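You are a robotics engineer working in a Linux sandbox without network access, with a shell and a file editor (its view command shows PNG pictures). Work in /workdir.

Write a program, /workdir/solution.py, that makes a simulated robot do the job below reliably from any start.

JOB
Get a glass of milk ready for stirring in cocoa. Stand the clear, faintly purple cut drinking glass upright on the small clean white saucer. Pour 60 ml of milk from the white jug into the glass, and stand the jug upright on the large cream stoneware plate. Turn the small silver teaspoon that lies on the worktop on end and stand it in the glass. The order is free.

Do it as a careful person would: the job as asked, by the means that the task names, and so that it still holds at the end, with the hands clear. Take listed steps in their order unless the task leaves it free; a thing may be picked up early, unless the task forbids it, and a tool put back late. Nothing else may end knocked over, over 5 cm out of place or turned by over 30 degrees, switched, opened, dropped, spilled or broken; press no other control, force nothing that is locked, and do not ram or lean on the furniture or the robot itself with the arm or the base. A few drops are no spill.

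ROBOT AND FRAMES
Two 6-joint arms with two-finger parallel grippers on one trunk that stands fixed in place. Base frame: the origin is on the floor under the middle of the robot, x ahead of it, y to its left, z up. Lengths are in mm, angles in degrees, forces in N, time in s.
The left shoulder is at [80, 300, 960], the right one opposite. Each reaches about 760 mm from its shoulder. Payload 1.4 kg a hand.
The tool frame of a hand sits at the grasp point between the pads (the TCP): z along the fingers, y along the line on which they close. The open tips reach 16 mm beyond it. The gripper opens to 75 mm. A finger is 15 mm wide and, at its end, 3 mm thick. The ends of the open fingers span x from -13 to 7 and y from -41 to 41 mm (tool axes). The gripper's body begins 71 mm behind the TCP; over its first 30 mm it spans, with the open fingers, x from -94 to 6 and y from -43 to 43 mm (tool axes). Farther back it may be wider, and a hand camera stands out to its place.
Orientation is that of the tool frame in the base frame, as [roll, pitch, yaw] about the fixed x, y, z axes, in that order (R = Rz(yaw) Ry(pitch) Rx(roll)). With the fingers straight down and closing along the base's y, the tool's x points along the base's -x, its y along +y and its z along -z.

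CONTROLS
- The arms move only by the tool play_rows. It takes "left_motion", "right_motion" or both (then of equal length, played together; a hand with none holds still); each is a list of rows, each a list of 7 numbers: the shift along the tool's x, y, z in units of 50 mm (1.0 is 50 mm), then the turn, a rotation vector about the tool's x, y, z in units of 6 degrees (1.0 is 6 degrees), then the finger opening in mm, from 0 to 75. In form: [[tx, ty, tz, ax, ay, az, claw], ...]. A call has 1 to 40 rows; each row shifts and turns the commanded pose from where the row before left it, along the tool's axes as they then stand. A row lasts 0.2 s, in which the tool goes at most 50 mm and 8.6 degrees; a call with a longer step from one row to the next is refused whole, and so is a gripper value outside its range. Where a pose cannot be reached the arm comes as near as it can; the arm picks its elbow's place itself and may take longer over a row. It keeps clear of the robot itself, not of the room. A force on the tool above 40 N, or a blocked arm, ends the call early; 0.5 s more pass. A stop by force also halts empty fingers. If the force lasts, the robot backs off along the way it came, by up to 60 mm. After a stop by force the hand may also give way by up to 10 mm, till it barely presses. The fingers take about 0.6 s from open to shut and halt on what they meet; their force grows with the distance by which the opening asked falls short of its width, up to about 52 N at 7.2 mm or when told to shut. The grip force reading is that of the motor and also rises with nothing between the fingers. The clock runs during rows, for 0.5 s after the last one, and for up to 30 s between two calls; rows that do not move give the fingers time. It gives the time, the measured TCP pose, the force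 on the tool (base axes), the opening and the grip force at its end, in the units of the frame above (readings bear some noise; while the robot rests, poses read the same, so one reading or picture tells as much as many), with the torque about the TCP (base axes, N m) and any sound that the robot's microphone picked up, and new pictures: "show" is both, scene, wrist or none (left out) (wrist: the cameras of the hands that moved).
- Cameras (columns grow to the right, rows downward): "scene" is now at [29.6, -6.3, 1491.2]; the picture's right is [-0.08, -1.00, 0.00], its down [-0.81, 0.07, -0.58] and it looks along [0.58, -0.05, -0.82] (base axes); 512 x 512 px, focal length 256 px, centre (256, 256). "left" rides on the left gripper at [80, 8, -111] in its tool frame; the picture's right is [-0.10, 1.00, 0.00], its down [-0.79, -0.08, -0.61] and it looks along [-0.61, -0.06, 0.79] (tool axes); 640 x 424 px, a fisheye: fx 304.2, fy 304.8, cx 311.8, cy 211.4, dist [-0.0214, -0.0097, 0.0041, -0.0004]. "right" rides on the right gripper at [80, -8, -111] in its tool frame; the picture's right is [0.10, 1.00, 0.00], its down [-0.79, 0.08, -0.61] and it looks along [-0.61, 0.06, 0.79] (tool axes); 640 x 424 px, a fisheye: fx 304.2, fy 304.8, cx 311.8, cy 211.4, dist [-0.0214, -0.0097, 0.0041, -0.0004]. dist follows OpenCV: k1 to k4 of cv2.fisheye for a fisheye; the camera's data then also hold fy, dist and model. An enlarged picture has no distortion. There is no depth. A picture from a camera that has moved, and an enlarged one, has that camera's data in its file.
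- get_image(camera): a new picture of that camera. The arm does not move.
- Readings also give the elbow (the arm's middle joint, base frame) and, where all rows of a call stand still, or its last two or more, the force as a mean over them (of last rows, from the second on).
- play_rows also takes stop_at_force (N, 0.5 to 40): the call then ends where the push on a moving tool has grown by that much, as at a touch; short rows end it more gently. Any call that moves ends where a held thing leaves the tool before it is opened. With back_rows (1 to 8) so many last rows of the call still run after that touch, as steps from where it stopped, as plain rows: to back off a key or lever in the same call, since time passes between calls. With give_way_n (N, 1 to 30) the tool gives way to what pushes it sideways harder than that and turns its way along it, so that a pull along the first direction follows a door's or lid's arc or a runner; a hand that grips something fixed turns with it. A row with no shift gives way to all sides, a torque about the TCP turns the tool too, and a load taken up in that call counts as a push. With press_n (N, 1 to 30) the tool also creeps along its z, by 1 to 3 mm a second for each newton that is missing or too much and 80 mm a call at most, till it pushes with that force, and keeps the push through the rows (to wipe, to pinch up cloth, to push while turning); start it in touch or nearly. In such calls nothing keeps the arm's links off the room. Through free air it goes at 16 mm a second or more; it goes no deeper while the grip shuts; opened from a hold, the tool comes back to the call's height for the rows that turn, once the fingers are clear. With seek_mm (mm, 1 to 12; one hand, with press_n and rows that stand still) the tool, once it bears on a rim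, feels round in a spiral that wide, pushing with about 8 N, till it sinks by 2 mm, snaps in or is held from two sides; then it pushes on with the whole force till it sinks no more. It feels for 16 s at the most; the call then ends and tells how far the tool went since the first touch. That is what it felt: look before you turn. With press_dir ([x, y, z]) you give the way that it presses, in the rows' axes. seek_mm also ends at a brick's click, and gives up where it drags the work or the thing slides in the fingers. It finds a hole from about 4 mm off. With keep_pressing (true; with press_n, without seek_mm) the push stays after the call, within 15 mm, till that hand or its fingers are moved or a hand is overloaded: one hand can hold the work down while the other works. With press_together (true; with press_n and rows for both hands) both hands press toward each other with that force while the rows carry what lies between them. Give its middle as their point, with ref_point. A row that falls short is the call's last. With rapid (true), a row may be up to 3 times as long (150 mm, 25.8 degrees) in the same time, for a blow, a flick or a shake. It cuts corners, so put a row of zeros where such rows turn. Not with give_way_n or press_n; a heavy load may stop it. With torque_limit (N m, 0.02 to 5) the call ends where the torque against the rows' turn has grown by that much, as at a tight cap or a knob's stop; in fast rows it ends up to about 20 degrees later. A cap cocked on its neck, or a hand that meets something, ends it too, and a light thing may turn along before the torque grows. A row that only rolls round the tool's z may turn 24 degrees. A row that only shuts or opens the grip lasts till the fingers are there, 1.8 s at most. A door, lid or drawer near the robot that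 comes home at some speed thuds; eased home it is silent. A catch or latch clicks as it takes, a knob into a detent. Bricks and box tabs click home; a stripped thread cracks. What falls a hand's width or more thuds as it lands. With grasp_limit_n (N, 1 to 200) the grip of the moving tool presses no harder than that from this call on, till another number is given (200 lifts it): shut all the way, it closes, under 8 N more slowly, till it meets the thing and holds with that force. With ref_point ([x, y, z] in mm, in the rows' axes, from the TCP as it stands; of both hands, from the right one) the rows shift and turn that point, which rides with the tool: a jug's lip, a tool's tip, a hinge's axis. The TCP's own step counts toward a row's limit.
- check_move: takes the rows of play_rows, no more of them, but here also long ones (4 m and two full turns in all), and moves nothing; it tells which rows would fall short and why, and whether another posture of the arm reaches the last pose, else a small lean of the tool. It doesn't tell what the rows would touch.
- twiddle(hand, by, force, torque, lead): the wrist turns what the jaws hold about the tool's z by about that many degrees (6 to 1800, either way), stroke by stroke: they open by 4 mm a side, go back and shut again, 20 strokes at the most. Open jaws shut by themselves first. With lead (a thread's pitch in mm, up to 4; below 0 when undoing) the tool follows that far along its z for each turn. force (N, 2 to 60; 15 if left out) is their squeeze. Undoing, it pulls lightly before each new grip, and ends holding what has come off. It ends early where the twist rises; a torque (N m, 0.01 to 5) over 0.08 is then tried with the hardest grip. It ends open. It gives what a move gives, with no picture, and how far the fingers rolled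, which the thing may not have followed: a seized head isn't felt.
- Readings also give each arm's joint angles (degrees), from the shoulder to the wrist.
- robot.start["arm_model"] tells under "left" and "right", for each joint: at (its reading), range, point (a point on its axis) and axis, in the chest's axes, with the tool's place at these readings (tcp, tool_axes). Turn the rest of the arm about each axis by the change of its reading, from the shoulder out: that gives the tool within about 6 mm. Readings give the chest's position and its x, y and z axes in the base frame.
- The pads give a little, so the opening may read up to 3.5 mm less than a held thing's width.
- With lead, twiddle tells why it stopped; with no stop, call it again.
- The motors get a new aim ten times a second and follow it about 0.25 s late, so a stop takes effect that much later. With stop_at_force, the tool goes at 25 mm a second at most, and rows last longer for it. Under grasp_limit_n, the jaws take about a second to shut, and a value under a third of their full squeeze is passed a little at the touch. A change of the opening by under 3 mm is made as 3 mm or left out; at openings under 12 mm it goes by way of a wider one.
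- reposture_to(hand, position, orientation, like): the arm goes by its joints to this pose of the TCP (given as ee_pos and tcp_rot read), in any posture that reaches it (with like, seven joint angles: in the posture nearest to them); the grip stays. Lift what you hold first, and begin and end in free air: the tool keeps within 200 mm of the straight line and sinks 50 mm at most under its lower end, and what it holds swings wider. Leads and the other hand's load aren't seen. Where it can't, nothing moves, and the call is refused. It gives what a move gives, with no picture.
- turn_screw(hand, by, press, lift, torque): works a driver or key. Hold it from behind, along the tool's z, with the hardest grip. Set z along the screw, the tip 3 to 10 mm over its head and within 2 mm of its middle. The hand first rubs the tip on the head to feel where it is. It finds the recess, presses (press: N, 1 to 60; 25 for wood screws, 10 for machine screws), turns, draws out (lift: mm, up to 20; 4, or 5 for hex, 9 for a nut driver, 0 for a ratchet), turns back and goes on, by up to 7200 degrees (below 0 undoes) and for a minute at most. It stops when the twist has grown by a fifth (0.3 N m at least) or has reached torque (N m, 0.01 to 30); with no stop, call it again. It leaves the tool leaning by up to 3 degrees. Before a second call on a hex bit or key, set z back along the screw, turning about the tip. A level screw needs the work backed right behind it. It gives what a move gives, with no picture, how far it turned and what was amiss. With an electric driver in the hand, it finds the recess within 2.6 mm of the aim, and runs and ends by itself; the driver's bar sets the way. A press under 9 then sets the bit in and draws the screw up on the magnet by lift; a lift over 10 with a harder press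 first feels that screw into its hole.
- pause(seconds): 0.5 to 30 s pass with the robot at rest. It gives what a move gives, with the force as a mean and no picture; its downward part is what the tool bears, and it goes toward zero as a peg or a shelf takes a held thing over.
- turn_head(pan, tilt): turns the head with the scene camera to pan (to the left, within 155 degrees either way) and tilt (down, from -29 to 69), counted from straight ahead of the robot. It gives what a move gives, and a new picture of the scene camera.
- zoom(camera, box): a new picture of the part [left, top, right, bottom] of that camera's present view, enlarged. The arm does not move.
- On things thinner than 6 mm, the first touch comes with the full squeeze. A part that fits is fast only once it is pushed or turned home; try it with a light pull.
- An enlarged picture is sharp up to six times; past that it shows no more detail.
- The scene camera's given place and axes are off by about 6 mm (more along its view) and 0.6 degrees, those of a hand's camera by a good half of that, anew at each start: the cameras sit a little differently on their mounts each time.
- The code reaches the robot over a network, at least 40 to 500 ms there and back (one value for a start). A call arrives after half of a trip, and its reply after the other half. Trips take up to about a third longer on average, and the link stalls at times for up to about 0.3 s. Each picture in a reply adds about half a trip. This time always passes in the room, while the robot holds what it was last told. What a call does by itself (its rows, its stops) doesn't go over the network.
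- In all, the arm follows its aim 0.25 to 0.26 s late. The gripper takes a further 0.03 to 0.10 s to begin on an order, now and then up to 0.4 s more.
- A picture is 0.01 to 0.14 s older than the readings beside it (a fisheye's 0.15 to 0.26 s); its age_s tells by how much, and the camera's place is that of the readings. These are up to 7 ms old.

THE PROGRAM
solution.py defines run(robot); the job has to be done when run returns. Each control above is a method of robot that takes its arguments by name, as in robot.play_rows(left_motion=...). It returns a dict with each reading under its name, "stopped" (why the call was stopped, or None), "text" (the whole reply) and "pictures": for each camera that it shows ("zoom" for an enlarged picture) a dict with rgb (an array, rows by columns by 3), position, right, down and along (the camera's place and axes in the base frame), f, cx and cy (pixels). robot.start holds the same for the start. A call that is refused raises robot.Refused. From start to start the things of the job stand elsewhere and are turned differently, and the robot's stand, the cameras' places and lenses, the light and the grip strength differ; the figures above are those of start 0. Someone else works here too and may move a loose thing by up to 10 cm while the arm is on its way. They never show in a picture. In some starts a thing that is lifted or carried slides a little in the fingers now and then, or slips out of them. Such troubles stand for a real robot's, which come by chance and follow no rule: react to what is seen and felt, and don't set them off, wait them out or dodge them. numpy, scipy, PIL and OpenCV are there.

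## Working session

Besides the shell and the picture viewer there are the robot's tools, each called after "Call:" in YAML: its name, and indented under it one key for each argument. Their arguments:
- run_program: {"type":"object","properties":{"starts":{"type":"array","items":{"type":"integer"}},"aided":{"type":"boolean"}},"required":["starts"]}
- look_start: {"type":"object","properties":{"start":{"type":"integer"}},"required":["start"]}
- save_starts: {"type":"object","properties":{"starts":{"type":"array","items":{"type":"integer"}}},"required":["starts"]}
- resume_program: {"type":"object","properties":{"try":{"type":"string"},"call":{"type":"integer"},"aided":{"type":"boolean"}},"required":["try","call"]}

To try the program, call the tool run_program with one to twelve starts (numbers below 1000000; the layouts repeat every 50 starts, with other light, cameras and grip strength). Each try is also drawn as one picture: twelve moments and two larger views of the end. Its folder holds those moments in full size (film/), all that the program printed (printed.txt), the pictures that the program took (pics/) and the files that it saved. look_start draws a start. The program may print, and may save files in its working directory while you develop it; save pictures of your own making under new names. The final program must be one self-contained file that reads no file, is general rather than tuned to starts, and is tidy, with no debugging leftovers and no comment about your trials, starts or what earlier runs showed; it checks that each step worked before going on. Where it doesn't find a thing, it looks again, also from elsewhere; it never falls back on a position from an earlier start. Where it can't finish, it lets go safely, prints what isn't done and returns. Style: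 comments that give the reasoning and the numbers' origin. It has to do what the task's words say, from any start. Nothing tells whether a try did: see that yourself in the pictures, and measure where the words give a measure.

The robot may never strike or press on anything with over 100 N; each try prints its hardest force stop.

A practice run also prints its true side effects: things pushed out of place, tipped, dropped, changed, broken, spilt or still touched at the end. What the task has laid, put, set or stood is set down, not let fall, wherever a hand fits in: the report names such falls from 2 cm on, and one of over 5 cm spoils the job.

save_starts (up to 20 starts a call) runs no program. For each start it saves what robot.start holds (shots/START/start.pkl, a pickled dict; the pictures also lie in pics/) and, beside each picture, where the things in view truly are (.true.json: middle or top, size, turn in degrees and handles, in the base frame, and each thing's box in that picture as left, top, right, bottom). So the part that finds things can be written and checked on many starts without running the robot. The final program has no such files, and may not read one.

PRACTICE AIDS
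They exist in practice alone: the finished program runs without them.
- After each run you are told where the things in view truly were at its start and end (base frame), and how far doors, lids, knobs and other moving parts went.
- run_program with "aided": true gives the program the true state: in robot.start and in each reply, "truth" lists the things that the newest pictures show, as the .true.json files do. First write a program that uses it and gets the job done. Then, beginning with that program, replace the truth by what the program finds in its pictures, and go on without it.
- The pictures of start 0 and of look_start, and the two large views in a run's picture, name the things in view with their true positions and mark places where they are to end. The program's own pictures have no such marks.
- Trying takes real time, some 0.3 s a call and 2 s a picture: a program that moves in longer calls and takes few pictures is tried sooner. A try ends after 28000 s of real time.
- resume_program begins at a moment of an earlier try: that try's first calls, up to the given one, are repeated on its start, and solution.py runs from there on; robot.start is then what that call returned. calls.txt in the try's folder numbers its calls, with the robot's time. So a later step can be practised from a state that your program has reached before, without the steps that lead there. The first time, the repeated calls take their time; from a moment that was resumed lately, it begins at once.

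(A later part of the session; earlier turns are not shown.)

```bash
cd /workdir; cat src/e_room.py src/f_plan.py src/g_milk.py
```

```text
# ------------------------------------------------------------------------------------------------
# The room: what stands where, and what is in the way
# ------------------------------------------------------------------------------------------------
# Everything is enclosed in upright discs. For a thing, in its own frame: x, y, bottom, top, radius.

BULK = {"glass": [(0, 0, 0, GLASS_HEIGHT, 38)],
        "jug": [(0, 0, 0, 101, 38), (-50, 0, 25, 95, 13), (-67, 0, 38, 90, 11)],
        "spoon": [(0, 0, 0, 13, 21)] + [(x, 0, 0, 15, 11) for x in (-30, -50, -70, -90, -110)],
        "saucer": [(0, 0, 0, SAUCER_RIM, SAUCER_RADIUS)],
        "plate": [(0, 0, 0, PLATE_RIM, PLATE_RADIUS)]}
SPOON_IN_GLASS = (0, 0, 100, 145, 48)       # its handle may lean over the rim at any side
DISHES = {"saucer": (SAUCER_RADIUS, SAUCER_FLOOR), "plate": (PLATE_RADIUS, PLATE_FLOOR)}
NEAR, FAR = np.array([250.0, -620.0]), np.array([830.0, 620.0])     # corners of the arms' range


def lattice(xs, ys, zs):
    return np.stack(np.meshgrid(xs, ys, zs, indexing="ij"), 3).astype(float)


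def front_edge(view, behind):
    """The x of the worktop's front edge, which lies before the given x.

    It is the first line across the whole worktop, coming from the back: the sheen on the edge's
    rounding, some 12 mm in. The median across leaves the things out.
    """
    xs = np.arange(behind, NEAR[0], -1.0)
    pixels = view.pixels(lattice(xs, np.arange(-400, 500, 4), [TOP])[:, :, 0])
    grey = sample(np.log(view.rgb.astype(np.float32).mean(2) + 10), pixels)
    lines = np.nonzero(np.abs(np.median(grey[3:] - grey[:-3], axis=1)) > 0.045)[0]
    return (xs[lines[0]] if len(lines) else behind) - 12


def find_clutter(view, edge):
    """Discs (x, y, top, radius) around all that the view's clear part shows on the worktop.

    Bare worktop is of one hue, without sharp edges, and in one piece with its front strip. On any
    other spot something may stand, as high as the line of sight stays off bare worktop.
    """
    points = lattice(np.arange(edge + 30, FAR[0], 12), np.arange(-756, 757, 12), TOP + np.arange(0, 140, 5))
    pixels = view.pixels(points)
    strip = pixels[:6, 35:-20, 0]
    colours = relative_colours(view)
    colours -= np.median(sample(colours, strip), axis=(0, 1))
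    alike = (tint(colours) < 0.16) & (colours.mean(2) > -0.7)
    smooth = edge_field(view.rgb, 1.5)[..., 2] < 0.6
    pieces = cv2.connectedComponents(view.clear * (alike & smooth), connectivity=4)[1]
    votes = np.bincount(sample(pieces.astype(np.float32), np.round(strip)).astype(int).ravel())
    covered = view.clear * ~np.isin(pieces, np.nonzero(votes[1:] > 15)[0] + 1)
    covered = cv2.morphologyEx(covered, cv2.MORPH_OPEN, np.ones((7, 7), np.uint8))      # specks
    heights = 5.0 * np.cumprod(sample(covered, pixels), axis=2).sum(2)
    return np.insert(points[:, :, 0] + UP * heights[..., None], 3, 8, axis=2)[heights > 0]


def mouth_changed(before, after, glass):
    """Whether two views from one place differ over the glass. A spoon changes 150 square mm and more."""
    pixels = after.pixels(glass + lattice(range(-60, 51), range(-50, 51), [GLASS_HEIGHT + 10]))
    change = sample(relative_colours(after) - relative_colours(before), pixels).mean(3)
    return int(np.sum(np.abs(change - np.median(change)) > 0.1)) > 40


class Room:
    def __init__(self):
        self.things = {}                    # name: frame; the spoon only while it lies about
        self.spoon_in_glass = False
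        self.edge = NEAR[0]
        self.clutter = np.zeros((0, 4))

    def place(self, name):
        return self.things[name][:3, 3]

    def support(self, place):
        """The height at which a glass, jug or spoon stands at this place."""
        for dish, (radius, floor) in DISHES.items():
            if dish in self.things and apart(place, self.place(dish)) < radius - 15:
                return TOP + floor
        return TOP

    def bulk(self, name):
        return np.array(BULK[name] + [SPOON_IN_GLASS] * (name == "glass" and self.spoon_in_glass), float)

    def hide(self, view, name):
        """Leave a thing out of a view."""
        for x, y, bottom, top, radius in self.bulk(name):
            rings = np.concatenate([ring(radius + 6, height, 16) for height in (bottom - 3, top + 3)])
            view.hide(apply(self.things[name], rings + [x, y, 0]))

    def obstacles(self, *without):
        """Discs (x, y, top, radius) around everything; the worktop is one with a huge radius."""
        discs = [self.clutter] * ("clutter" not in without)
        discs += [[(self.edge + 1e6, 0, TOP, 1e6)]] * ("worktop" not in without)
        for name, frame in self.things.items():
            if name not in without:
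                bulk = self.bulk(name)
                discs.append(np.column_stack([apply(frame, bulk[:, [0, 1, 3]]), bulk[:, 4]]))
        return np.concatenate(discs)

    def set_clutter(self, discs):
        """Its heights are upper bounds, which are plainly too high right beside a known thing."""
        known = self.obstacles("clutter", "worktop")
        self.clutter = discs[(cdist(discs[:, :2], known[:, :2]) - known[:, 3]).min(1) > 24]


def needed_lift(discs, obstacles, margin):
    """How far moving discs (pose, disc; x, y, bottom, radius) have to rise to clear the obstacles.

    The margin, one number or one for each pose, is kept both beside and above them.
    """
    margin = np.broadcast_to(np.reshape(margin, (-1, 1)), discs.shape[:2]).ravel()
    flat = discs.reshape(-1, 4)
    reach = obstacles[:, 3:] + flat[:, 3].max() + margin.max()
    near = obstacles[((obstacles[:, :2] + reach > flat[:, :2].min(0))
                      & (obstacles[:, :2] - reach < flat[:, :2].max(0))).all(1)
                     & (obstacles[:, 2] + margin.max() > flat[:, 2].min())]
    beside = cdist(flat[:, :2], near[:, :2]) - near[:, 3] < (flat[:, 3] + margin)[:, None]
    tops = np.where(beside, near[:, 2], -np.inf).max(1, initial=-np.inf)
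    return np.maximum(tops + margin - flat[:, 2], 0).reshape(discs.shape[:2]).max(1)


def discs_at(frames, parts):
    """The discs of parts (x, y, z, radius, depth of its bottom below z) that ride in these frames."""
    frames = np.asarray(frames)
    places = parts[:, :3] @ frames[:, :3, :3].transpose(0, 2, 1) + frames[:, None, :3, 3]
    return np.concatenate([places - UP * parts[:, 4:], np.broadcast_to(parts[:, 3:4], (*places.shape[:2], 1))], 2)


def hand_parts(opening):
    """Balls that enclose the fingers, the gripper's body, its camera and the wrist (tool frame)."""
    balls = [(80, 0, -111, 24), (40, 0, -120, 22), (-44, 0, -135, 42), (-44, 0, -190, 40)]
    for side in (1, -1):
        balls += [(x, side * (opening / 2 + out), z, radius) for x, out, z, radius
                  in ((-2, 2, 10, 7), (-3, 5, -9, 10), (-5, 10, -31, 15), (-6, 12, -55, 18))]
        balls += [(x, side * 22, -93, 27) for x in (-18, -70)]
    return np.array([(*ball, ball[3]) for ball in balls], float)


# ------------------------------------------------------------------------------------------------
# Planning
# ------------------------------------------------------------------------------------------------
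# A grip is the tool's pose in the thing's frame. Choices come as (cost, choice); a cost of 1 is
# about one mild drawback. The fingers slope down, so that the camera under them clears the worktop.

def backed(tool, distance):
    return moved(tool, -distance * tool[:3, 2])


def with_fingertips(grips):
    """The flat grips also 7 mm shorter, for what stands at the very end of the arm's reach."""
    return grips + [(cost + 2, backed(grip, 7)) for cost, grip in grips if grip[2, 2] > -0.4]


# The glass is taken 20 mm under its rim, where it is narrowest and hangs steady.
GLASS_GRIPS = with_fingertips([(abs(pitch - 35) / 12, pose(aim(azimuth, pitch), [0, 0, 90]))
                               for pitch in (35, 27, 43, 20, 50, 12) for azimuth in range(0, 360, 12)])


def jug_grip(azimuth, pitch):
    """The jug is taken by its neck: its thin handle would pivot between the fingers."""
    return pose(aim(azimuth, pitch), [0, 0, 87])


# From behind, the fingers pass over the handle or, the flatter they are, on both sides of it.
JUG_GRIPS = with_fingertips([(abs(pitch - 38) / 12 + (azimuth > 90) / 2, jug_grip(azimuth, pitch))
                             for pitch, spread in ((38, 44), (46, 44), (29, 33), (20, 22), (12, 22))
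                             for azimuth in (*range(-spread, spread + 1, 11), *range(128, 233, 13))])
# Held so, the jug tips by about the wrist's roll, and no finger is under the spout.
POURING_GRIP = jug_grip(-45, 38)


def spoon_grip(along, azimuth, tilt, lean):
    """A pinch from above whose fingertips, 16 mm beyond the TCP, just rest on the worktop."""
    rotation = rx(lean) @ aim(azimuth, 90 + tilt)
    return pose(rotation, [along, 0, 0] - (18 + 0.1 * abs(tilt)) * rotation[:, 2])


# Pinched 20 mm from its end, the spoon reaches the glass's floor with the fingers above the rim.
STANDING_GRIPS = [(abs(lean) / 8, spoon_grip(-98, 180, 0, lean)) for lean in (0, 10, -10)]
SHIFTING_GRIPS = [(abs(tilt) / 15 + abs(lean) / 10, spoon_grip(-50, azimuth, tilt, lean))
                  for azimuth in (0, 180) for tilt in (0, 15, -15, 30, -30, 42, -42)
                  for lean in (0, 12, -12, 24, -24)]

Handling = collections.namedtuple("Handling", "approach opening squeeze widths weight balance")
# The length of the straight approach, the opening for it, the grip's force, the widths that it may
# then read, the weight (N), and where that acts in the thing's frame.
HANDLING = {"glass": Handling(110, OPEN, 30, (62, 73), 2.5, (0, 0, 45)),
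            "jug": Handling(110, OPEN, 50, (53, 67), 2.5, (0, 0, 40)),
            "spoon": Handling(50, 32, 200, (2, 14), 0.2, (-35, 0, 7))}
SPOON_ABOVE = 122.0         # its tip then hangs 20 mm over the rim
MOST_TILT = 100.0           # the jug is then all but empty, and the hand comes down to the rim

Move = collections.namedtuple("Move", "cost hand name grip target")
Pouring = collections.namedtuple("Pouring", "cost azimuth watch")


def stops_before(name, grip):
    """Where the hand stops to look on its way to a grip. The spoon shows whole from over its middle."""
    stop = backed(grip, HANDLING[name].approach)
    if name == "spoon":
        return [moved(stop, [-50 - apply(grip, [0, 0, 18])[0], 0, 0])]
    return [stop, backed(grip, 65)]


def any_yaw(place, cost=0.0):
    return [(cost, pose(rz(yaw), place)) for yaw in range(0, 360, 12)]


def cheapest(choices):
    choices = [choice for choice in choices if choice and choice[0] < math.inf]
    return min(choices, key=lambda choice: choice[0], default=None)


def tipped_jug(glass, azimuth, tilt):
    """The jug's frame when it is tipped toward azimuth over the glass at this place.

    The lip comes to 10 mm before the glass's middle while the jug tips to 35 degrees, when even a
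    well filled one does not run yet. It is 15 mm over the rim, or as much more as keeps the belly
    12 mm off the rim.
    """
    back = np.interp(tilt, [0, 35], [66, 10])
    front = np.insert(JUG_WALL, 1, 0, axis=1)
    front[-1] = JUG_LIP
    outline = (along_curve(front, 100)[0] - JUG_LIP) @ ry(tilt).T
    beside = np.maximum(back - outline[:, 0] - 35, 0)
    height = np.where(beside < 12, np.sqrt(np.maximum(12 ** 2 - beside ** 2, 0)) - outline[:, 2], 0).max()
    lip = glass + UP * max(GLASS_HEIGHT + max(height, 15), np.interp(tilt, [0, 35], [138, 125]))
    rotation = rz(azimuth) @ ry(tilt)
    return pose(rotation, lip - back * level(azimuth) - rotation @ JUG_LIP)


class Planner:
    """Chooses hands, grips, places and ways. It moves nothing."""

    def __init__(self, arms, room):
        self.arms, self.room = arms, room

    def reach_cost(self, hand, poses):
        """Nothing while all joints stay 20 degrees inside their ranges; endless under 3."""
        least = 20.0
        for tool in poses:
            least = min(least, self.arms[hand].leeway(tool))
            if least < 3:
                return math.inf
        return 2 * ((20 - least) / 17) ** 2

    def stance_cost(self, hand, poses, opening, obstacles):
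        """The same, and dearer with anything within 25 mm of the hand; endless within 7."""
        cost = self.reach_cost(hand, poses)
        if cost == math.inf:
            return cost
        discs = discs_at(poses, hand_parts(opening))
        for margin, extra in ((25, 0), (15, 1), (7, 3)):
            if not needed_lift(discs, obstacles, margin).any():
                return cost + extra
        return math.inf

    def grip_cost(self, hand, name, frame, grip, obstacles):
        if self.arms[hand].leeway(frame @ grip) < 3:
            return math.inf
        poses = frame @ np.array([grip, backed(grip, HANDLING[name].approach), *stops_before(name, grip)[-1:]])
        return self.stance_cost(hand, poses, HANDLING[name].opening, obstacles)

    def picks(self, name, grips, hands):
        """The grips that can be taken now: cost, hand and grip, the best first."""
        obstacles = self.room.obstacles(name, "worktop")
        picks = [(cost + self.grip_cost(hand, name, self.room.things[name], grip, obstacles), hand, grip)
                 for hand in hands for cost, grip in grips]
        return sorted((pick for pick in picks if pick[0] < math.inf), key=lambda pick: pick[0])

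    def free_way(self, hand, end, held=None):
        """The way of an empty hand, or one with these held parts, and how deep it cuts into things.

        All joints turn evenly; where something is in between, the shoulder first swings the arm up.
        """
        arm = self.arms[hand]
        parts = hand_parts(arm.opening) if held is None else np.concatenate([hand_parts(arm.opening), held])
        obstacles = self.room.obstacles(*["spoon"] * (held is not None))
        ways = []
        for swings in ((0, 0), (0, 10), (10, 0), (12, 12), (0, 25), (25, 0), (25, 25), (45, 45)):
            stops = [tool_at(arm.base, joints_for(arm.base, tool) - [0, swing, 0, 0, 0, 0])
                     for tool, swing in zip((arm.goal, end), swings)]
            stops = [arm.goal, *(stop for stop, swing in zip(stops, swings) if swing), end]
            way = [tool for a, b in zip(stops, stops[1:]) for tool in arm.by_joints(a, b)]
            # The ends lie near things on purpose, so the margin grows from there on to 25 mm.
            places = np.array(way)[:, :3, 3]
            from_ends = cdist(places, [arm.goal[:3, 3], end[:3, 3]]).min(1)
            depth = needed_lift(discs_at(way, parts), obstacles, np.minimum(0.25 * from_ends, 25)).max()
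            ways.append((depth, way))
            if depth == 0:
                break
        return cheapest(ways)

    def carry_way(self, hand, name, grip, start, end):
        """Cost and tool poses for carrying a thing upright, from above start to above end.

        It passes 14 mm over whatever is beneath, so that little harm is done should it slip, and
        round high things rather than over them.
        """
        bulk = self.room.bulk(name)
        parts = np.column_stack([bulk[:, [0, 1, 2, 4]], np.full(len(bulk), 10.0 * (name == "spoon"))])
        fingers = hand_parts(HANDLING[name].widths[1])
        obstacles = self.room.obstacles(name)
        shift, angle = gap(start, end)
        ways = []
        for detour in (0, 50, -50, 100, -100, 160, -160):
            length = math.hypot(shift, 2.3 * detour)
            frames = np.array([start, *straight(start, end, 16 * max(shift, 1) / max(length, 1), 4)])
            bow = detour * np.sin(np.linspace(0, np.pi, len(frames)))
            frames[:, :3, 3] += bow[:, None] * np.cross(UP, level(azimuth_of(end[:3, 3] - start[:3, 3])))
            if frames[:, 0, 3].min() < min(start[0, 3], end[0, 3], self.room.edge + 50) - 1:
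                continue
            discs = np.concatenate([discs_at(frames, parts), discs_at(frames @ grip, fingers)], 1)
            lift = needed_lift(discs, obstacles, 14)
            lift = (lift - 12 * np.abs(np.subtract.outer(*[range(len(lift))] * 2))).max(1)      # ramps
            way = [moved(frame, UP * rise) @ grip for frame, rise in zip(frames, lift)]
            close_calls = np.maximum(needed_lift(discs, obstacles, 28) - lift, 0).mean()
            ways.append((self.reach_cost(hand, way) + length / 300 + angle / 180 + lift.mean() / 20
                         + lift.max() / 40 + close_calls / 30, way))
        return cheapest(ways)

    def move(self, name, grips, targets, hands=tuple(SIDE)):
        """The best way to take a thing by one of these grips to one of these frames, or None."""
        obstacles = self.room.obstacles(name, "worktop")
        moves = [Move(cost + extra + self.grip_cost(hand, name, target, grip, obstacles), hand, name, grip, target)
                 for cost, hand, grip in self.picks(name, grips, hands) for extra, target in targets]
        carried = []
        for move in sorted(moves, key=lambda move: move.cost)[:150]:
            if move.cost == math.inf or len(carried) == 10:
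                break
            way = self.carry_way(move.hand, name, move.grip, self.room.things[name], move.target)
            if way:
                carried.append(move._replace(cost=move.cost + way[0]))
        return cheapest(carried)

    def spot_cost(self, name, frame, roomy):
        """For setting a thing down on the worktop: endless within 20 mm of another, nothing if roomy."""
        bulk = self.room.bulk(name)
        places, others = apply(frame, bulk[:, :3]), self.room.obstacles(name, "worktop")
        space = (cdist(places[:, :2], others[:, :2]) - others[:, 3] - bulk[:, 4:]).min()
        if space < 20 or (places[:, 0] - bulk[:, 4]).min() < self.room.edge + 20:
            return math.inf
        return 2 * max(0.0, 1 - space / roomy) ** 2

    def saucer_places(self):
        return any_yaw(self.room.place("saucer") + UP * SAUCER_FLOOR)

    def plate_places(self):
        """The plate's middle, and places on its flat that lie nearer to the arm."""
        middle = self.room.place("plate") + UP * PLATE_FLOOR
        inward = level(azimuth_of(self.arms["right"].base - middle))
        return [target for off in (0, 25, 50) for target in any_yaw(middle + off * inward, off / 15)]

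    def turn_jug(self):
        """A move that leaves the jug out of the way, turned as well for the pouring grip as can be."""
        def misfit(frame):
            azimuth = azimuth_of((frame @ POURING_GRIP)[:3, 2])
            turned = abs(wrap(azimuth - azimuth_of(frame[:3, 3] - self.arms["right"].base) - 10))
            return turned / 20 + min(self.grip_cost("right", "jug", frame, POURING_GRIP, obstacles), 6)

        obstacles = self.room.obstacles("jug", "worktop")
        targets = [(cost / 3 + misfit(frame), frame) for cost, frame in self.plate_places()]
        return self.move("jug", JUG_GRIPS, targets, ["right"])

    def fetch_jug(self):
        """A move, by either hand, that leaves the jug on the worktop with its handle toward the right arm."""
        targets = []
        for place in lattice(self.room.edge + np.arange(90, 250, 30), range(-200, 121, 40), [TOP]).reshape(-1, 3):
            outward = place - self.arms["right"].base
            for off in range(-60, 61, 20):
                frame = pose(rz(azimuth_of(outward) + off), place)
                if gap(frame, self.room.things["jug"])[0] > 30:
                    targets.append((self.spot_cost("jug", frame, 60) + abs(off) / 30
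                                    + abs(np.linalg.norm(outward) - 520) / 50, frame))
        return self.move("jug", JUG_GRIPS, [target for target in targets if target[0] < math.inf])

    def pouring(self, glass):
        """How the right hand pours into a glass at this place while the left one watches, or None."""
        obstacles = self.room.obstacles("jug", "glass", "worktop")
        radial = azimuth_of(glass - self.arms["right"].base)
        tipping = cheapest(
            (self.stance_cost("right", [tipped_jug(glass, azimuth, tilt) @ POURING_GRIP
                                        for tilt in (MOST_TILT - 5, 0, 35, 65)], 60, obstacles), azimuth)
            for azimuth in radial + np.arange(60, 121, 10))
        watching = tipping and self.watch(glass)
        return watching and Pouring(tipping[0] + watching[0], tipping[1], watching[1])

    def watch(self, glass):
        """Cost and pose for the left camera to look at the milk's level, edge-on from its own height."""
        obstacles, low_ones = self.room.obstacles("glass"), self.room.obstacles("glass", "worktop")
        choices = []
        for azimuth, distance in itertools.product(range(-75, -14, 10), (235, 270, 210, 305)):
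            eye = glass + UP * 21 - distance * level(azimuth)
            sight = np.array([[(*(glass - run * level(azimuth))[:2], glass[2] + 3, 30)
                               for run in range(40, distance, 25)]])
            if not needed_lift(sight, low_ones, 0).any():
                tool = pose(aim(azimuth, 22), eye - aim(azimuth, 22) @ [80, 8, -111])
                choices.append((self.stance_cost("left", [tool], OPEN, obstacles) + abs(distance - 235) / 70
                                + abs(azimuth + 45) / 60, tool))
        return cheapest(choices)

    def pour(self):
        """The pouring, and the move that brings the jug to its beginning; or None."""
        pouring = self.pouring(self.room.place("glass"))
        move = pouring and self.move("jug", [(0, POURING_GRIP)],
                                     [(0, tipped_jug(self.room.place("glass"), pouring.azimuth, 0))], ["right"])
        return move and (pouring, move)

    def glass_for_pouring(self):
        """A move of the glass to a free spot near the front where it can be poured into, or None."""
        spots = []
        for place in lattice(self.room.edge + np.arange(62, 230, 22), range(-220, 200, 22), [TOP]).reshape(-1, 3):
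            cost = self.spot_cost("glass", pose(np.eye(3), place), 90)
            pouring = cost < math.inf and self.pouring(place)
            if pouring:
                spots.append((cost + pouring.cost + place[0] / -400, place))
        stands = self.room.things["glass"]
        for _, place in sorted(spots, key=lambda spot: spot[0])[:12]:
            self.room.things["glass"] = pose(np.eye(3), place)
            works = self.pour()
            self.room.things["glass"] = stands
            move = works and self.move("glass", GLASS_GRIPS, any_yaw(place))
            if move:
                return move
        return None

    def spoon_parts(self, grip):
        """Balls around the held spoon, in the tool frame."""
        bulk = self.room.bulk("spoon")
        return np.column_stack([apply(inverse(grip), bulk[:, :3] + 7 * UP), bulk[:, 4], bulk[:, 4]])

    def spoon_to_glass(self, picks):
        """A move that hangs the spoon in the glass, with its tip 3 mm over the floor, or None."""
        obstacles = self.room.obstacles("spoon", "glass")
        origin = self.room.place("glass") + UP * (GLASS_FLOOR + 3 + SPOON_EDGE[-1, 0])
        moves = []
        for (cost, hand, grip), yaw in itertools.product(picks, range(0, 360, 10)):
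            rotation = rz(yaw) @ ry(90)
            target = pose(rotation, origin - 7 * rotation[:, 2])
            tool = target @ grip
            poses = [moved(tool, UP * SPOON_ABOVE), tool, moved(backed(tool, 75), UP * 20)]
            aside = abs(wrap(azimuth_of(tool[:3, 2]) - azimuth_of(origin - self.arms[hand].base)))
            moves.append(Move(cost + self.stance_cost(hand, poses, 32, obstacles) + aside / 60,
                              hand, "spoon", grip, target))
        return cheapest(moves)

    def shift_spoon(self):
        """A move that lays the spoon in front of the left arm, turned so that its end can be pinched."""
        obstacles = self.room.obstacles("spoon", "worktop")
        targets = []
        for middle in lattice(self.room.edge + np.arange(45, 170, 30), range(150, 451, 50), [TOP]).reshape(-1, 3):
            for yaw in range(0, 360, 20):
                frame = pose(rz(yaw), middle + 49 * level(yaw))
                cost = self.spot_cost("spoon", frame, 100)
                if cost < math.inf and gap(frame, self.room.things["spoon"])[0] > 20:
                    pinch = min(extra + self.grip_cost("left", "spoon", frame, grip, obstacles)
                                for extra, grip in STANDING_GRIPS)
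                    targets.append((cost + min(pinch, 8 + abs(wrap(yaw - 180)) / 30)
                                    + apart(middle, self.room.place("spoon")) / 300, frame))
        return self.move("spoon", SHIFTING_GRIPS, sorted(targets, key=lambda target: target[0])[:200])


# ------------------------------------------------------------------------------------------------
# Measuring the milk
# ------------------------------------------------------------------------------------------------
# Seen from the side, milk is an even light band that begins at the glass's floor; above it, the cut
# pattern makes the wall busy. Both ends are read from one picture, so the camera's pitch drops out.

MILK = 60.0                                 # ml
ML_PER_MM = 3.7                             # the glass is 68.6 mm wide inside
ML_PER_DEGREE = 4.5                         # the most that the jug gives for a degree of tilt
BLURRED_ENDS = 0.7                          # mm that the band seems shorter than it is
WALL_HEIGHTS = np.arange(-4, 45, 0.1)


def unrolled_wall(view, glass):
    """The picture of the glass's near wall by height (rows) and angle (columns)."""
    toward = azimuth_of(view.eye - glass)
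    ways = np.array([level(toward + angle) for angle in np.arange(-50, 50.1, 0.5)])
    points = glass + 35 * ways + UP * WALL_HEIGHTS[:, None, None]
    return sample(view.rgb.astype(np.float32), view.pixels(points))


def read_milk(wall):
    """The millilitres that an unrolled wall shows; under about 25 it shows none."""
    light = cv2.GaussianBlur(np.log(wall.mean(2) + 10), (0, 0), 3, sigmaY=1.5)
    slope = np.percentile(np.abs(np.gradient(light, WALL_HEIGHTS, axis=0)), 70, axis=1)
    busy = slope > 0.04                     # a mm; ten times what the grain gives
    inside = GLASS_FLOOR + 6                # above the floor even if the heights are 4 mm off
    bottom = WALL_HEIGHTS[busy & (WALL_HEIGHTS < inside)].max(initial=0)
    top = WALL_HEIGHTS[busy & (WALL_HEIGHTS > inside)].min(initial=WALL_HEIGHTS[-1])
    if bottom < GLASS_FLOOR - 5 or busy[WALL_HEIGHTS > 35].mean() < 0.6:
        raise Trouble("the glass is not where the milk goes")
    return ML_PER_MM * (top - bottom + BLURRED_ENDS) if top - bottom > 4 else 0.0
```

```bash
cd /workdir; cat src/h_job.py; cat dev/tail.py dev/dump.py dev/mk.sh dev/lib.py
```

```text
# ------------------------------------------------------------------------------------------------
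# The job
# ------------------------------------------------------------------------------------------------

# Parked, the hands are out of the scene camera's view of the worktop.
PARK = {"left": pose(aim(45, 55), [330, 560, 1120]), "right": pose(aim(-30, 55), [330, -470, 1120])}

# Poses of the left hand (x, y, z, azimuth, pitch, roll), mirrored for the right one. They lie above
# all that stands on the front of a worktop. Those for the calibration turn every wrist joint widely.
CALIBRATION_POSES = [(360, 360, 1110, -20, 50, 0), (470, 370, 1110, -50, 45, 20), (560, 310, 1100, 5, 35, 0),
                     (540, 190, 1105, -35, 40, -65), (450, 140, 1100, -40, 45, 0), (400, 150, 1100, 10, 60, 0),
                     (400, 220, 1100, 15, 55, 75), (380, 280, 1100, -25, 58, -75), (470, 260, 1080, -5, 62, 0),
                     (480, 300, 1130, 15, 35, -40)]
LOOKOUTS = [(330, 330, 1100, 0, 68, 0), (340, 170, 1100, -30, 68, 0), (480, 240, 1100, -20, 55, 0)]

# The least score of a true fit; the likeliest wrong places score well under these.
SURE = {"glass": 0.38, "jug": 0.42, "spoon": 0.27, "saucer": 0.5, "plate": 0.5}


def mirrored(hand, x, y, z, azimuth, pitch, roll):
    return pose(aim(azimuth * SIDE[hand], pitch, roll * SIDE[hand]), [x, y * SIDE[hand], z])


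def box_around(place, reach, height):
    return lattice((-reach, reach), (-reach, reach), (0, height)).reshape(-1, 3) + place


class Job:
    """Looks, takes the next step that the worktop's state calls for, parks the hands, and looks again."""

    def __init__(self, robot):
        self.robot = robot
        self.body = Body(robot)
        self.arms = self.body.arms
        self.room = Room()
        self.plan = Planner(self.arms, self.room)
        self.held = None                    # the move that brings the held thing back to where it stood
        self.near = {}                      # for a hand among the things: how to open, how far to back out
        self.milk = 0.0                     # ml, as last measured
        self.tilt = 0.0                     # of the jug
        self.calibrated = False
        self.view = None                    # of the last survey
        self.spoon_taken = False            # toward the glass, since that survey

    # Getting ready ------------------------------------------------------------------------------

    def unfold(self):
        """The hands may hang before the worktop's edge: they rise there, and only then go out."""
        self.body.play({hand: straight(arm.goal, moved(arm.goal, UP * max(0, 1000 - arm.goal[2, 3])), 30)
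                        for hand, arm in self.arms.items()})
        self.body.play({hand: arm.by_joints(arm.goal, tool_at(
            arm.base, [joints_for(arm.base, arm.goal)[0], -10, 85, 75, 0, 0])) for hand, arm in self.arms.items()})
        for hand in SIDE:
            self.body.resync(hand)
        self.body.head_picture = self.robot.turn_head(pan=0, tilt=48)["pictures"]["scene"]

    def both_to(self, poses, **options):
        """Both hands, high over the worktop, to these poses; they rest there for a sharp picture."""
        self.body.play({hand: arm.by_joints(arm.goal, poses[hand]) + [poses[hand]] * 3
                        for hand, arm in self.arms.items()}, **options)

    def calibrate(self):
        self.both_to(PARK)
        head_view = self.whole_view(1000, 1120, 720)
        shots = []
        for numbers in CALIBRATION_POSES:
            self.both_to({hand: mirrored(hand, *numbers) for hand in SIDE}, show="wrist")
            reply = self.body.reply
            shots += [(hand, reply, details(self.body.hand_view(hand, reply["pictures"][hand]), 450))
                      for hand in SIDE]
        self.both_to(PARK)
        calibrate(self.body, head_view, shots)
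        self.calibrated = True

    # Looking ------------------------------------------------------------------------------------

    def whole_view(self, x=860, z=1010, focal=660):
        """The scene camera's view of the worktop as far as x and z, at nearly a pixel a millimetre."""
        return self.body.head_view([(NEAR[0], y, TOP) for y in (-600, 560)] + [(x, 0, z)], focal)

    def find(self, name, finder, low=NEAR, high=FAR):
        """Search a view for a thing between two corners; note and return its frame, or None."""
        fits = finder.search(low, high, TOP, 24 if name == "spoon" else 6)
        if name in self.room.things:
            fits.append(finder.refine(self.room.things[name], range(0, 360, 6)))
        score, frame = max(fits, key=lambda fit: fit[0])
        NOTE('find', name, score, frame)
        if score < SURE[name]:
            return None
        self.room.things[name] = frame
        return frame

    def set_on_support(self, name, finder):
        """One picture does not tell near from high: slide a thing along its ray to what it stands on."""
        frame = self.room.things[name]
        ray = finder.view.eye - frame[:3, 3]
        rise = self.room.support(frame[:3, 3]) - frame[2, 3]
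        if abs(rise) > 1:
            self.room.things[name] = finder.refine(moved(frame, ray * rise / ray[2]))[1]

    def survey(self):
        """Find all things and the clutter. Each thing that is found is left out for the next ones."""
        room, view = self.room, self.whole_view()
        middle = np.array([550, 0, TOP])
        finders, missing = {}, []
        for name in ("glass", "jug", "plate", "saucer"):
            finders[name] = Finder(view, name, middle)
            if self.find(name, finders[name]) is None:
                missing.append(name)
                room.things.pop(name, None)
            else:
                room.hide(view, name)
        for name in {"glass", "jug"} - set(missing):
            self.set_on_support(name, finders[name])
        if "plate" in room.things:
            room.edge = front_edge(view, min(room.place(name)[0] - room.bulk(name)[0, 4] / 2 for name in room.things))
        if self.spoon_taken and "glass" in room.things:
            room.spoon_in_glass = mouth_changed(self.view, view, room.place("glass"))
        self.view, self.spoon_taken = view, False
        front = [room.edge + 15, -400], [room.edge + 330, FAR[1]]
        if self.find("spoon", Finder(view, "spoon", middle), *front) is not None:
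            room.spoon_in_glass = False
            room.hide(view, "spoon")
        else:
            room.things.pop("spoon", None)
            missing += ["spoon"] * (not room.spoon_in_glass)
        room.set_clutter(find_clutter(view, room.edge))
        for name in missing:
            if not self.look_around(name) and name != "spoon":      # without it, the rest can be done
                raise Trouble(f"the {name} is not to be seen")

    def look_around(self, name):
        """Search for a thing with the hands' cameras; tell whether it was found."""
        for numbers in LOOKOUTS:
            self.both_to({hand: mirrored(hand, *numbers) for hand in SIDE}, show="wrist")
            for hand in SIDE:
                view = self.body.hand_view(hand, self.body.reply["pictures"][hand])
                for other in set(self.room.things) - set(DISHES):
                    self.room.hide(view, other)
                middle = view.eye + 230 * level(numbers[3] * SIDE[hand])
                finder = Finder(view, name, np.r_[middle[:2], TOP])
                if self.find(name, finder, middle[:2] - (150, 220), middle[:2] + 220) is not None:
                    if name not in DISHES:
                        self.set_on_support(name, finder)
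                    self.both_to(PARK)
                    return True
        self.both_to(PARK)
        return False

    def confirm(self, name, view):
        """Whether a thing is still where it was seen: no place within 11 cm may fit clearly better.

        The view then corrects its place across the line of sight; along it, a picture tells little.
        """
        frame, place = self.room.things[name], self.room.place(name)
        for other in {"glass", "jug"} & set(self.room.things) - {name}:
            if name in DISHES or apart(self.room.place(other), view.eye) < apart(place, view.eye):
                self.room.hide(view, other)
        finder, yaws = Finder(view, name, place), range(-6, 7, 3)
        sight = unit(view.eye - place - UP * BULK[name][0][3] / 2)
        score, found = finder.refine(frame, yaws, sight)
        rival = max(finder.refine(pose(frame[:3, :3], other), yaws, sight)[0]
                    for other in finder.candidates(place - 110, place + 110, place[2], 4))
        NOTE('confirm', name, score, found, view=view, was=frame, rival=rival)
        if score < max(rival - 0.1, 0.2):
            return False
        self.room.things[name] = moved(found, UP * (place[2] - found[2, 3]))
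        return True

    def look_closely(self, hand, name):
        if not self.confirm(name, self.body.hand_view(hand)):
            raise Trouble(f"the {name} is not where it was seen")

    def stayed(self, name):
        """Whether the scene camera sees a thing at its known place; if not, it finds the new one."""
        place = self.room.place(name)
        view = self.body.head_view(box_around(place, self.room.bulk(name)[0, 4] + 15, BULK[name][0][3]), 720)
        if self.confirm(name, view):
            return True
        view = self.whole_view()
        if self.held:
            self.room.hide(view, self.held.name)
        if self.find(name, Finder(view, name, place)) is None:
            raise Trouble(f"the {name} is not where it was seen")
        return False

    # Handling -----------------------------------------------------------------------------------

    def go(self, hand, end, mm=20.0, rest=0):
        """Straight to a pose, mm a row."""
        self.body.play({hand: straight(self.arms[hand].goal, end, mm) + [end] * rest})

    def travel(self, hand, end, held=None):
        depth, way = self.plan.free_way(hand, end, held)
        if depth > 10 and end is not PARK[hand]:
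            raise Trouble(f"the {hand} hand has no free way")
        self.body.play({hand: way + [end]})

    def set_fingers(self, hand, opening, **options):
        self.arms[hand].opening = opening
        self.body.play({hand: [self.arms[hand].goal] * 2}, **options)

    def holds(self, move):
        low, high = HANDLING[move.name].widths
        return self.arms[move.hand].opening == 0 and low < self.body.width(move.hand) < high

    def check_hold(self, move):
        if not self.holds(move):
            raise Trouble(f"the {move.name} is not in the fingers")

    def take(self, move):
        """Look at the thing from close by, once more just before the fingers reach it, and grip it."""
        hand, name, arm, handling = move.hand, move.name, self.arms[move.hand], HANDLING[move.name]
        arm.opening = handling.opening
        stops = stops_before(name, move.grip)
        self.travel(hand, self.room.things[name] @ stops[0])
        self.look_closely(hand, name)
        for stop in stops[1:]:
            self.go(hand, self.room.things[name] @ stop, rest=1)
            self.near[hand] = handling.opening, handling.approach / 2
            self.look_closely(hand, name)
        tool = self.room.things[name] @ move.grip
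        self.near[hand] = handling.opening, handling.approach
        self.go(hand, backed(tool, 0.4 * handling.approach), 15)
        self.body.settle(hand, 1.5, 2)
        self.go(hand, moved(tool, -3 * UP) if name == "spoon" else tool, 0.1 * handling.approach)
        NOTE('at grip', name, hand, self.body.tool(hand), tool)
        self.set_fingers(hand, 0, grasp_limit_n=handling.squeeze)
        self.check_hold(move)
        self.held = move._replace(target=self.room.things[name])
        arm.load, arm.load_at = handling.weight, apply(inverse(move.grip), handling.balance)

    def carry(self, move):
        """Bring the held thing to just above its target."""
        hand, name = move.hand, move.name
        planned = self.plan.carry_way(hand, name, move.grip, self.room.things[name], move.target)
        if not planned:
            raise Trouble(f"there is no way to carry the {name}")
        way = planned[1]
        self.go(hand, way[0], 6, rest=1)
        self.check_hold(move)
        self.body.play({hand: way[1:] + way[-1:]})
        self.room.things[name] = way[-1] @ inverse(move.grip)
        self.body.settle(hand, 2)
        self.check_hold(move)

    def set_down(self, move):
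        """Lower the held thing, leave its weight to what it stands on, let go and back out."""
        hand, arm, tool = move.hand, self.arms[move.hand], move.target @ move.grip
        self.go(hand, moved(tool, UP), 5)
        arm.load = 0.0
        self.go(hand, moved(tool, -2 * UP), rest=1)
        NOTE('at set', move.name, hand, self.body.tool(hand), tool)
        self.room.things[move.name] = move.target
        self.let_go(hand)

    def let_go(self, hand):
        opening, distance = self.near[hand]
        self.held, self.arms[hand].load = None, 0.0
        self.set_fingers(hand, opening)
        del self.near[hand]
        self.go(hand, backed(self.arms[hand].goal, distance), 12)

    def deliver(self, move, dish, targets):
        """Carry the held thing over a dish and set it down once the dish is seen to be there."""
        for _ in range(3):
            self.carry(move)
            seen = self.room.place(dish)
            if self.stayed(dish):
                self.set_down(move._replace(target=moved(move.target, (self.room.place(dish) - seen) * [1, 1, 0])))
                return
            move = self.onward(targets())
        raise Trouble(f"the {dish} does not stay in its place")

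    def onward(self, targets):
        """A new move for the held thing."""
        move = self.plan.move(self.held.name, [(0, self.held.grip)], targets, [self.held.hand])
        if not move:
            raise Trouble(f"there is no place for the {self.held.name}")
        return move

    def park(self):
        for hand, arm in self.arms.items():
            if gap(arm.goal, PARK[hand])[0] > 20:
                self.travel(hand, PARK[hand])
                self.body.resync(hand)

    def put_back(self, move):
        arm = self.arms[move.hand]
        if move.name == "spoon":
            self.go(move.hand, moved(arm.goal, UP * np.interp(arm.goal[2, 3], [1000, 1020, 1160], [20, 140, 0])))
            self.travel(move.hand, moved(move.target @ move.grip, 45 * UP), self.plan.spoon_parts(move.grip))
            self.spoon_taken = False
        else:
            self.room.things[move.name] = arm.goal @ inverse(move.grip)
            self.carry(move)
        self.set_down(move)

    def recover(self):
        """After a trouble: put back what is still held, get the hands clear, and tell if that worked."""
        for attempt in range(4):
            try:
                move = self.held
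                if move and self.holds(move):
< truncated lines 307-308 >
...move.hand].goal @ inverse(move.grip), np.zeros(3))
                        move = move._replace(target=pose(move.target[:3, :3], [*place[:2], self.room.support(place)]))
                    self.put_back(move)
                for hand in list(self.near):
                    self.let_go(hand)
                self.park()
                return True
            except (Trouble, self.robot.Refused) as trouble:
                print("Trouble:", trouble)
        return False

    # The steps ----------------------------------------------------------------------------------

    def shift(self, move):
        self.take(move)
        self.carry(move)
        self.set_down(move)

    def put_on(self, move, dish, targets):
        self.take(move)
        self.deliver(move, dish, targets)

    def stand_spoon(self, move):
        hand, arm = move.hand, self.arms[move.hand]
        self.take(move)
        self.spoon_taken = True
        self.go(hand, backed(arm.goal, 50), 8)
        for _ in range(3):
            self.check_hold(move)
            self.travel(hand, moved(move.target @ move.grip, UP * SPOON_ABOVE), self.plan.spoon_parts(move.grip))
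            self.body.settle(hand)
            if self.stayed("glass"):
                break
            move = self.plan.spoon_to_glass([(0, hand, move.grip)])
            if not move:
                raise Trouble("the glass is out of reach")
        self.check_hold(move)
        self.go(hand, moved(move.target @ move.grip, UP * 15), 12)
        self.body.settle(hand, 2, 1)
        self.go(hand, move.target @ move.grip, 5)
        self.held, arm.load = None, 0.0
        self.room.spoon_in_glass = True
        del self.room.things["spoon"], self.near[hand]
        self.set_fingers(hand, 32)
        self.go(hand, moved(backed(arm.goal, 75), UP * 20), 12)

    def pour(self, pouring, move):
        self.arms["left"].opening = OPEN
        self.travel("left", pouring.watch)
        self.body.settle("left")
        self.take(move)
        if not self.stayed("glass"):
            raise Trouble("the glass has been moved")
        self.carry(move)
        if not self.stayed("glass"):
            raise Trouble("the glass has been moved")
        self.fill(move, pouring.azimuth)
        self.deliver(self.onward(self.plan.plate_places()), "plate", self.plan.plate_places)

    def gauge(self):
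        """A function that measures the milk with the left camera, from where that now is."""
        glass = self.room.place("glass")
        pixels = self.body.hand_view("left").pixels(box_around(glass, 34, 45))
        half = np.ptp(pixels, axis=0).max() / 2
        box = [round(value) for value in (*(pixels.mean(0) - half), *(pixels.mean(0) + half))]

        def measure():
            picture = self.robot.zoom(camera="left", box=box)["pictures"]["zoom"]
            wall = unrolled_wall(self.body.hand_view("left", picture), glass)
            NOTE('wall', self.tilt, wall, self.body.width('right'))
            self.milk = read_milk(wall)
            NOTE('milk', '%.1f' % self.milk)
        return measure

    def tip(self, azimuth, tilt, step):
        """Tip the jug about its lip to this tilt, by step degrees a row."""
        tilts = np.linspace(self.tilt, tilt, int(abs(tilt - self.tilt) / step) + 2)[1:]
        self.tilt = tilt
        self.body.play({"right": [tipped_jug(self.room.place("glass"), azimuth, each) @ POURING_GRIP
                                  for each in tilts]})

    def fill(self, move, azimuth):
        """Tip the jug a little at a time, each time by less than the missing milk calls for.

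        What runs out at a tilt is what the jug cannot hold there, so the flow ends by itself.
        """
        measure, reached = self.gauge(), 35.0
        measure()
        while self.milk < MILK - 3.5 and reached < MOST_TILT:
            try:
                self.tip(azimuth, 35, 3)
                self.body.settle("right", 2)
                self.tip(azimuth, reached, 3)
                while self.milk < MILK - 1 and reached < MOST_TILT:
                    self.check_hold(move)
                    reached += np.clip(0.75 * (MILK - self.milk) / ML_PER_DEGREE, 0.5, 4)
                    self.tip(azimuth, reached, 1.5)
                    self.robot.pause(seconds=2.5)
                    measure()
            finally:
                self.tip(azimuth, 0, 4)
            measure()                       # the ripples, which read up to 3 ml high, are gone by now
        if self.milk < MILK - 3.5:
            raise Trouble("the jug is empty")

    def stands_on(self, name, dish, within):
        return apart(self.room.place(name), self.room.place(dish)) < within

    def undone(self):
        """What is left of the job, as far as it was seen."""
        seen = set(self.room.things)
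        parts = {"the glass is not on the saucer": {"glass", "saucer"} <= seen and self.stands_on("glass", "saucer", 14),
                 f"the glass holds {self.milk:.0f} ml of milk": self.milk > MILK - 5,
                 "the jug is not on the plate": {"jug", "plate"} <= seen and self.stands_on("jug", "plate", 70),
                 "the spoon is not in the glass": self.room.spoon_in_glass}
        return [part for part, done in parts.items() if not done]

    def step(self):
        """Do the next thing. The saucer may be too far back for pouring, so the glass goes there last."""
        plan, room = self.plan, self.room
        on_plate = self.stands_on("jug", "plate", 70)
        if self.milk <= MILK - 5:
            if pour := on_plate and plan.pour():
                return self.pour(*pour)
            if not on_plate or not plan.picks("jug", [(0, POURING_GRIP)], ["right"]):
                if move := plan.turn_jug():
                    return self.put_on(move, "plate", plan.plate_places)
                if move := plan.fetch_jug():
                    return self.shift(move)
            elif move := plan.glass_for_pouring() or "spoon" in room.things and plan.shift_spoon():
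                return self.shift(move)
        elif not on_plate:
            if move := plan.move("jug", JUG_GRIPS, plan.plate_places(), ["right"]):
                return self.put_on(move, "plate", plan.plate_places)
        else:
            if "spoon" in room.things:
                if move := plan.spoon_to_glass(plan.picks("spoon", STANDING_GRIPS, SIDE)):
                    return self.stand_spoon(move)
                if move := plan.shift_spoon():
                    return self.shift(move)
            if not self.stands_on("glass", "saucer", 14):
                if move := plan.move("glass", GLASS_GRIPS, plan.saucer_places()):
                    return self.put_on(move, "saucer", plan.saucer_places)
        raise Trouble("no next step is within reach")


def run(robot):
    job = Job(robot)
    troubles = 0
    for _ in range(24):                     # a smooth job takes five to seven rounds
        try:
            if not job.calibrated:
                job.unfold()
                job.calibrate()
            job.survey()
            if not job.undone():
                print(f"Done; the glass holds {job.milk:.0f} ml of milk.")
                return
            job.step()
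            job.park()
        except (Trouble, robot.Refused) as trouble:
            print("Trouble:", trouble)
            troubles += 1
            if not job.recover() or troubles == 8:
                break
    print("Not done:", "; ".join(job.undone()))


# ---- development only
import pickle as _pickle, time as _time
np.set_printoptions(precision=1, suppress=True, linewidth=170)
NAMES = dict(glass='drinking glass', saucer='saucer', jug='milk jug', plate='large stoneware plate', spoon='teaspoon')
class _Log:
    def __init__(s, robot):
        s._r = robot; s.start = robot.start; s.Refused = robot.Refused; s.log = [('start', {}, robot.start)]; s.truth = {}; s.see(robot.start); s.t = 0
    def see(s, r):
        for t in r.get('truth') or []: s.truth[t['name']] = t
        s.t = r.get('t', getattr(s, 't', 0))
    def __getattr__(s, name):
        def call(**k):
            t0 = _time.time(); r = getattr(s._r, name)(**k); s.see(r); k = dict(k, real=_time.time() - t0)
            s.log.append((name, k, {a: b for a, b in r.items() if a not in ('pictures', 'arm_model')}))
            if r.get('stopped'): _out('STOP', r['stopped'])
            if 'reach' in r.get('text', ''): _out('TEXT', r['text'][:150])
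            return r
        return call
NOTES = []; _F = open('notes.txt', 'w')
def _out(*a): print(len(LOG.log) - 1, 't%.0f' % LOG.t, *a, file=_F, flush=True)
def true_frame(name):
    t = LOG.truth.get(NAMES[name])
    if not t: return None
    c = np.array(t['centre'][:2] + [t['foot_top_z'][0]], float); y = t['yaw']
    if name == 'jug': c = c - 20 * level(y); y = wrap(y + 180)
    if name == 'spoon': c = c + 49 * level(y)
    return c, y, t['tilt']
def NOTE(kind, *a, **k):
    if kind in ('find', 'confirm'):
        name, score, F = a; t = true_frame(name); e = ''
        if t: e = 'err %s %s' % (F[:3, 3] - t[0], '%.0f' % wrap(azimuth_of(F[:3, 0]) - t[1]) if name in ('jug', 'spoon') else '') + (' TILT %d' % t[2] if t[2] > 3 else '')
        _out(kind, name, '%.2f' % score, F[:3, 3].round(), e, 'moved %s rival %.2f' % (F[:2, 3] - k['was'][:2, 3], k['rival']) if k else '')
        if k: k = dict(view=dict(k['view'].__dict__), was=k['was'], truth=t)
    elif kind in ('at grip', 'at set'): _out(kind, a[0], a[1], a[2][:3, 3] - a[3][:3, 3], '%.1f' % gap(a[2], a[3])[1], 'w', LOG.log[-1][2].get(a[1] + '_grip_width'))
    elif kind == 'held':
        t = true_frame(a[0]) if LOG.truth else None
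        if t: _out(kind, a[0], t[0] - a[1][:3, 3], 'tilt', t[2])
    elif kind == 'wall': a = (a[0], a[1].astype(np.uint8), *a[2:]); _out(kind, a[0], *a[2:])
    elif kind != 'view': _out(kind, *a)
    NOTES.append((len(LOG.log) - 1, kind, a, k))
def _wrap(name):
    f = getattr(Job, name)
    def g(self, *a, **k):
        m = next((x for x in a if isinstance(x, Move)), None)
        _out('==', name, *([m.name, m.hand, '%.1f' % m.cost, m.target[:3, 3].round()] if m else []))
        return f(self, *a, **k)
    setattr(Job, name, g)
for _n in ('shift', 'put_on', 'stand_spoon', 'pour', 'recover', 'look_around'): _wrap(_n)
_wv = Job.whole_view
def _whole(self, *a):
    v = _wv(self, *a); NOTE('view', view=dict(v.__dict__, clear=v.clear.copy()), truth={n: true_frame(n) for n in NAMES}); return v
Job.whole_view = _whole
_cal = calibrate
def calibrate(body, *a):
    _cal(body, *a); NOTES.append((len(LOG.log) - 1, 'cal', (), {h: (m.offset, m.bend, m.mount, m.base) for h, m in body.arms.items()}))
    _out('cal', *[(m.offset, m.base) for m in body.arms.values()])
_run = run
def run(robot):
    global LOG
    LOG = _Log(robot); t0 = _time.time()
    try: _run(LOG)
    finally:
        _out('end real %.0f cpu %.0f' % (_time.time() - t0, _time.process_time()))
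        _pickle.dump((LOG.log, NOTES), open('log.pkl', 'wb'))


_job_run = run
_init = Job.__init__
def _keep(self, robot):
    global JOB
    JOB = self; _init(self, robot)
Job.__init__ = _keep
def run(robot):
    _job_run(robot)
    j = JOB
    if j.milk < 30: return
    cost, hand, grip = j.plan.picks("glass", GLASS_GRIPS, SIDE)[0]; arm = j.arms[hand]
    j.take(Move(0, hand, "glass", grip, None))
    j.go(hand, moved(arm.goal, UP * 60 - 15 * level(azimuth_of(arm.goal[:3, 2]))))
    up = inverse(grip)[:3, 2]; pitch = -np.degrees(np.arcsin(grip[2, 2]))
    a = pose(aim(-50 * SIDE[hand], pitch), [j.room.edge - 80, -100 * SIDE[hand], 1130])
    j.body.play({hand: straight(arm.goal, a, 15, 3)})
    rng = np.random.default_rng(0); q0 = joints_for(arm.base, a); best = (9, a)
    for _ in range(20000):
        t = tool_at(arm.base, q0 + rng.uniform(-1, 1, 6) * [10, 25, 25, 50, 40, 120])
        if gap(t, a)[0] < 60 and t[2, 3] > 1110 and arm.leeway(t) > 3 and (t[:3, :3] @ up)[2] < best[0]: best = ((t[:3, :3] @ up)[2], t)
    print("dump", best[0])
    j.body.play({hand: arm.by_joints(arm.goal, best[1], 20, 5)}); robot.pause(seconds=5)
#!/bin/bash
cd /workdir; cat src/[a-z]_*.py "$@" dev/tail.py > solution.py; python -m pyflakes solution.py 2>/dev/null || python -m py_compile solution.py; wc -l solution.py
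import sys,pickle,glob,time,types,numpy as np,cv2
src=''.join(open(f).read() for f in sorted(glob.glob('/workdir/src/[a-z]_*.py')))
import os
if open('/workdir/dev/built.py').read()!=src: open('/tmp/b%d'%os.getpid(),'w').write(src); os.system('cp /tmp/b%d /workdir/dev/.b%d; mv /workdir/dev/.b%d /workdir/dev/built.py'%((os.getpid(),)*3))
import built as S
from built import *
np.set_printoptions(precision=2,suppress=True,linewidth=170)
class Replay:
    def __init__(s,L): s.L=L; s.start=L[0][2]
def load(run):
    return pickle.load(open('/workdir/runs/'+run+'/log.pkl','rb'))
def truth(r,name):
    for t in r.get('truth',[]):
        if t['name']==name: return t
def setup(run):
    L=load(run); b=Body(Replay(L)); c,b.head_error=pickle.load(open('/workdir/runs/'+run+'/cal.pkl','rb'))
    for h,a in b.arms.items(): a.offset,a.bend,a.mount,a.base=c[h]
    b.head_picture=[r for n,k,r in L if n=='turn_head'][0]['pictures']['scene']
    d=pickle.load(open('/workdir/runs/'+run+'/scene.pkl','rb'))
    hv=View(dict(rgb=d['rgb'],f=d['focal'][0],cx=d['centre'][0]+.5,cy=d['centre'][1]+.5),camera_pose(b.head_picture)@b.head_error)
    T={}
    for n,k,r in L:
        for t in r.get('truth',[]): T.setdefault(t['name'],t)
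    G={}
    for k,n in dict(glass='drinking glass',saucer='saucer',jug='milk jug',plate='large stoneware plate',spoon='teaspoon').items():
        t=T[n]; c=np.array(t['centre'][:2]+[900.]); y=t['yaw']
        if k=='jug': c=c-20*level(y); y=wrap(y+180)
        G[k]=(c,y)
    return L,b,hv,G
RUNS=['014_start23']+['015_start%d'%i for i in (2,4,7,8,11,18,24,28,36,38)]
def crop(v,n,F,size=300,span=None,pts=True):
    e,pl,bu=LOOKS[n](apply(inverse(F),v.eye),True); P=v.pixels(apply(F,e[:,0])); lo,hi=P.min(0),P.max(0); c=(lo+hi)/2; s=size/((hi-lo).max()*1.25) if span is None else size/span
    M=np.array([[s,0,size/2-s*c[0]],[0,s,size/2-s*c[1]]]); im=cv2.warpAffine(v.rgb[...,::-1].copy(),M,(size,size),flags=cv2.INTER_CUBIC)
    if pts:
        for p in (P-c)*s+size/2: cv2.circle(im,(int(round(p[0])),int(round(p[1]))),1,(0,255,0),-1)
    return im
def sheet(ims,cols,name='a'):
    while len(ims)%cols: ims.append(ims[0]*0)
    cv2.imwrite('/workdir/v/'+name+'.png',np.vstack([np.hstack(ims[i:i+cols]) for i in range(0,len(ims),cols)]))
def notes(run): return pickle.load(open(glob.glob('/workdir/runs/'+run+'*/log.pkl')[0] if '_start' not in run else '/workdir/runs/'+run+'/log.pkl','rb'))
def asview(d):
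    v=View.__new__(View); v.__dict__.update(d); return v
def overlay(v,n,F,col=(0,255,0),im=None):
    im=v.rgb[...,::-1].copy() if im is None else im
    e,pl,bu=LOOKS[n](apply(inverse(F),v.eye),True)
    for p in v.pixels(apply(F,e[:,0])): cv2.circle(im,(int(round(p[0])),int(round(p[1]))),1,col,-1)
    return im
```

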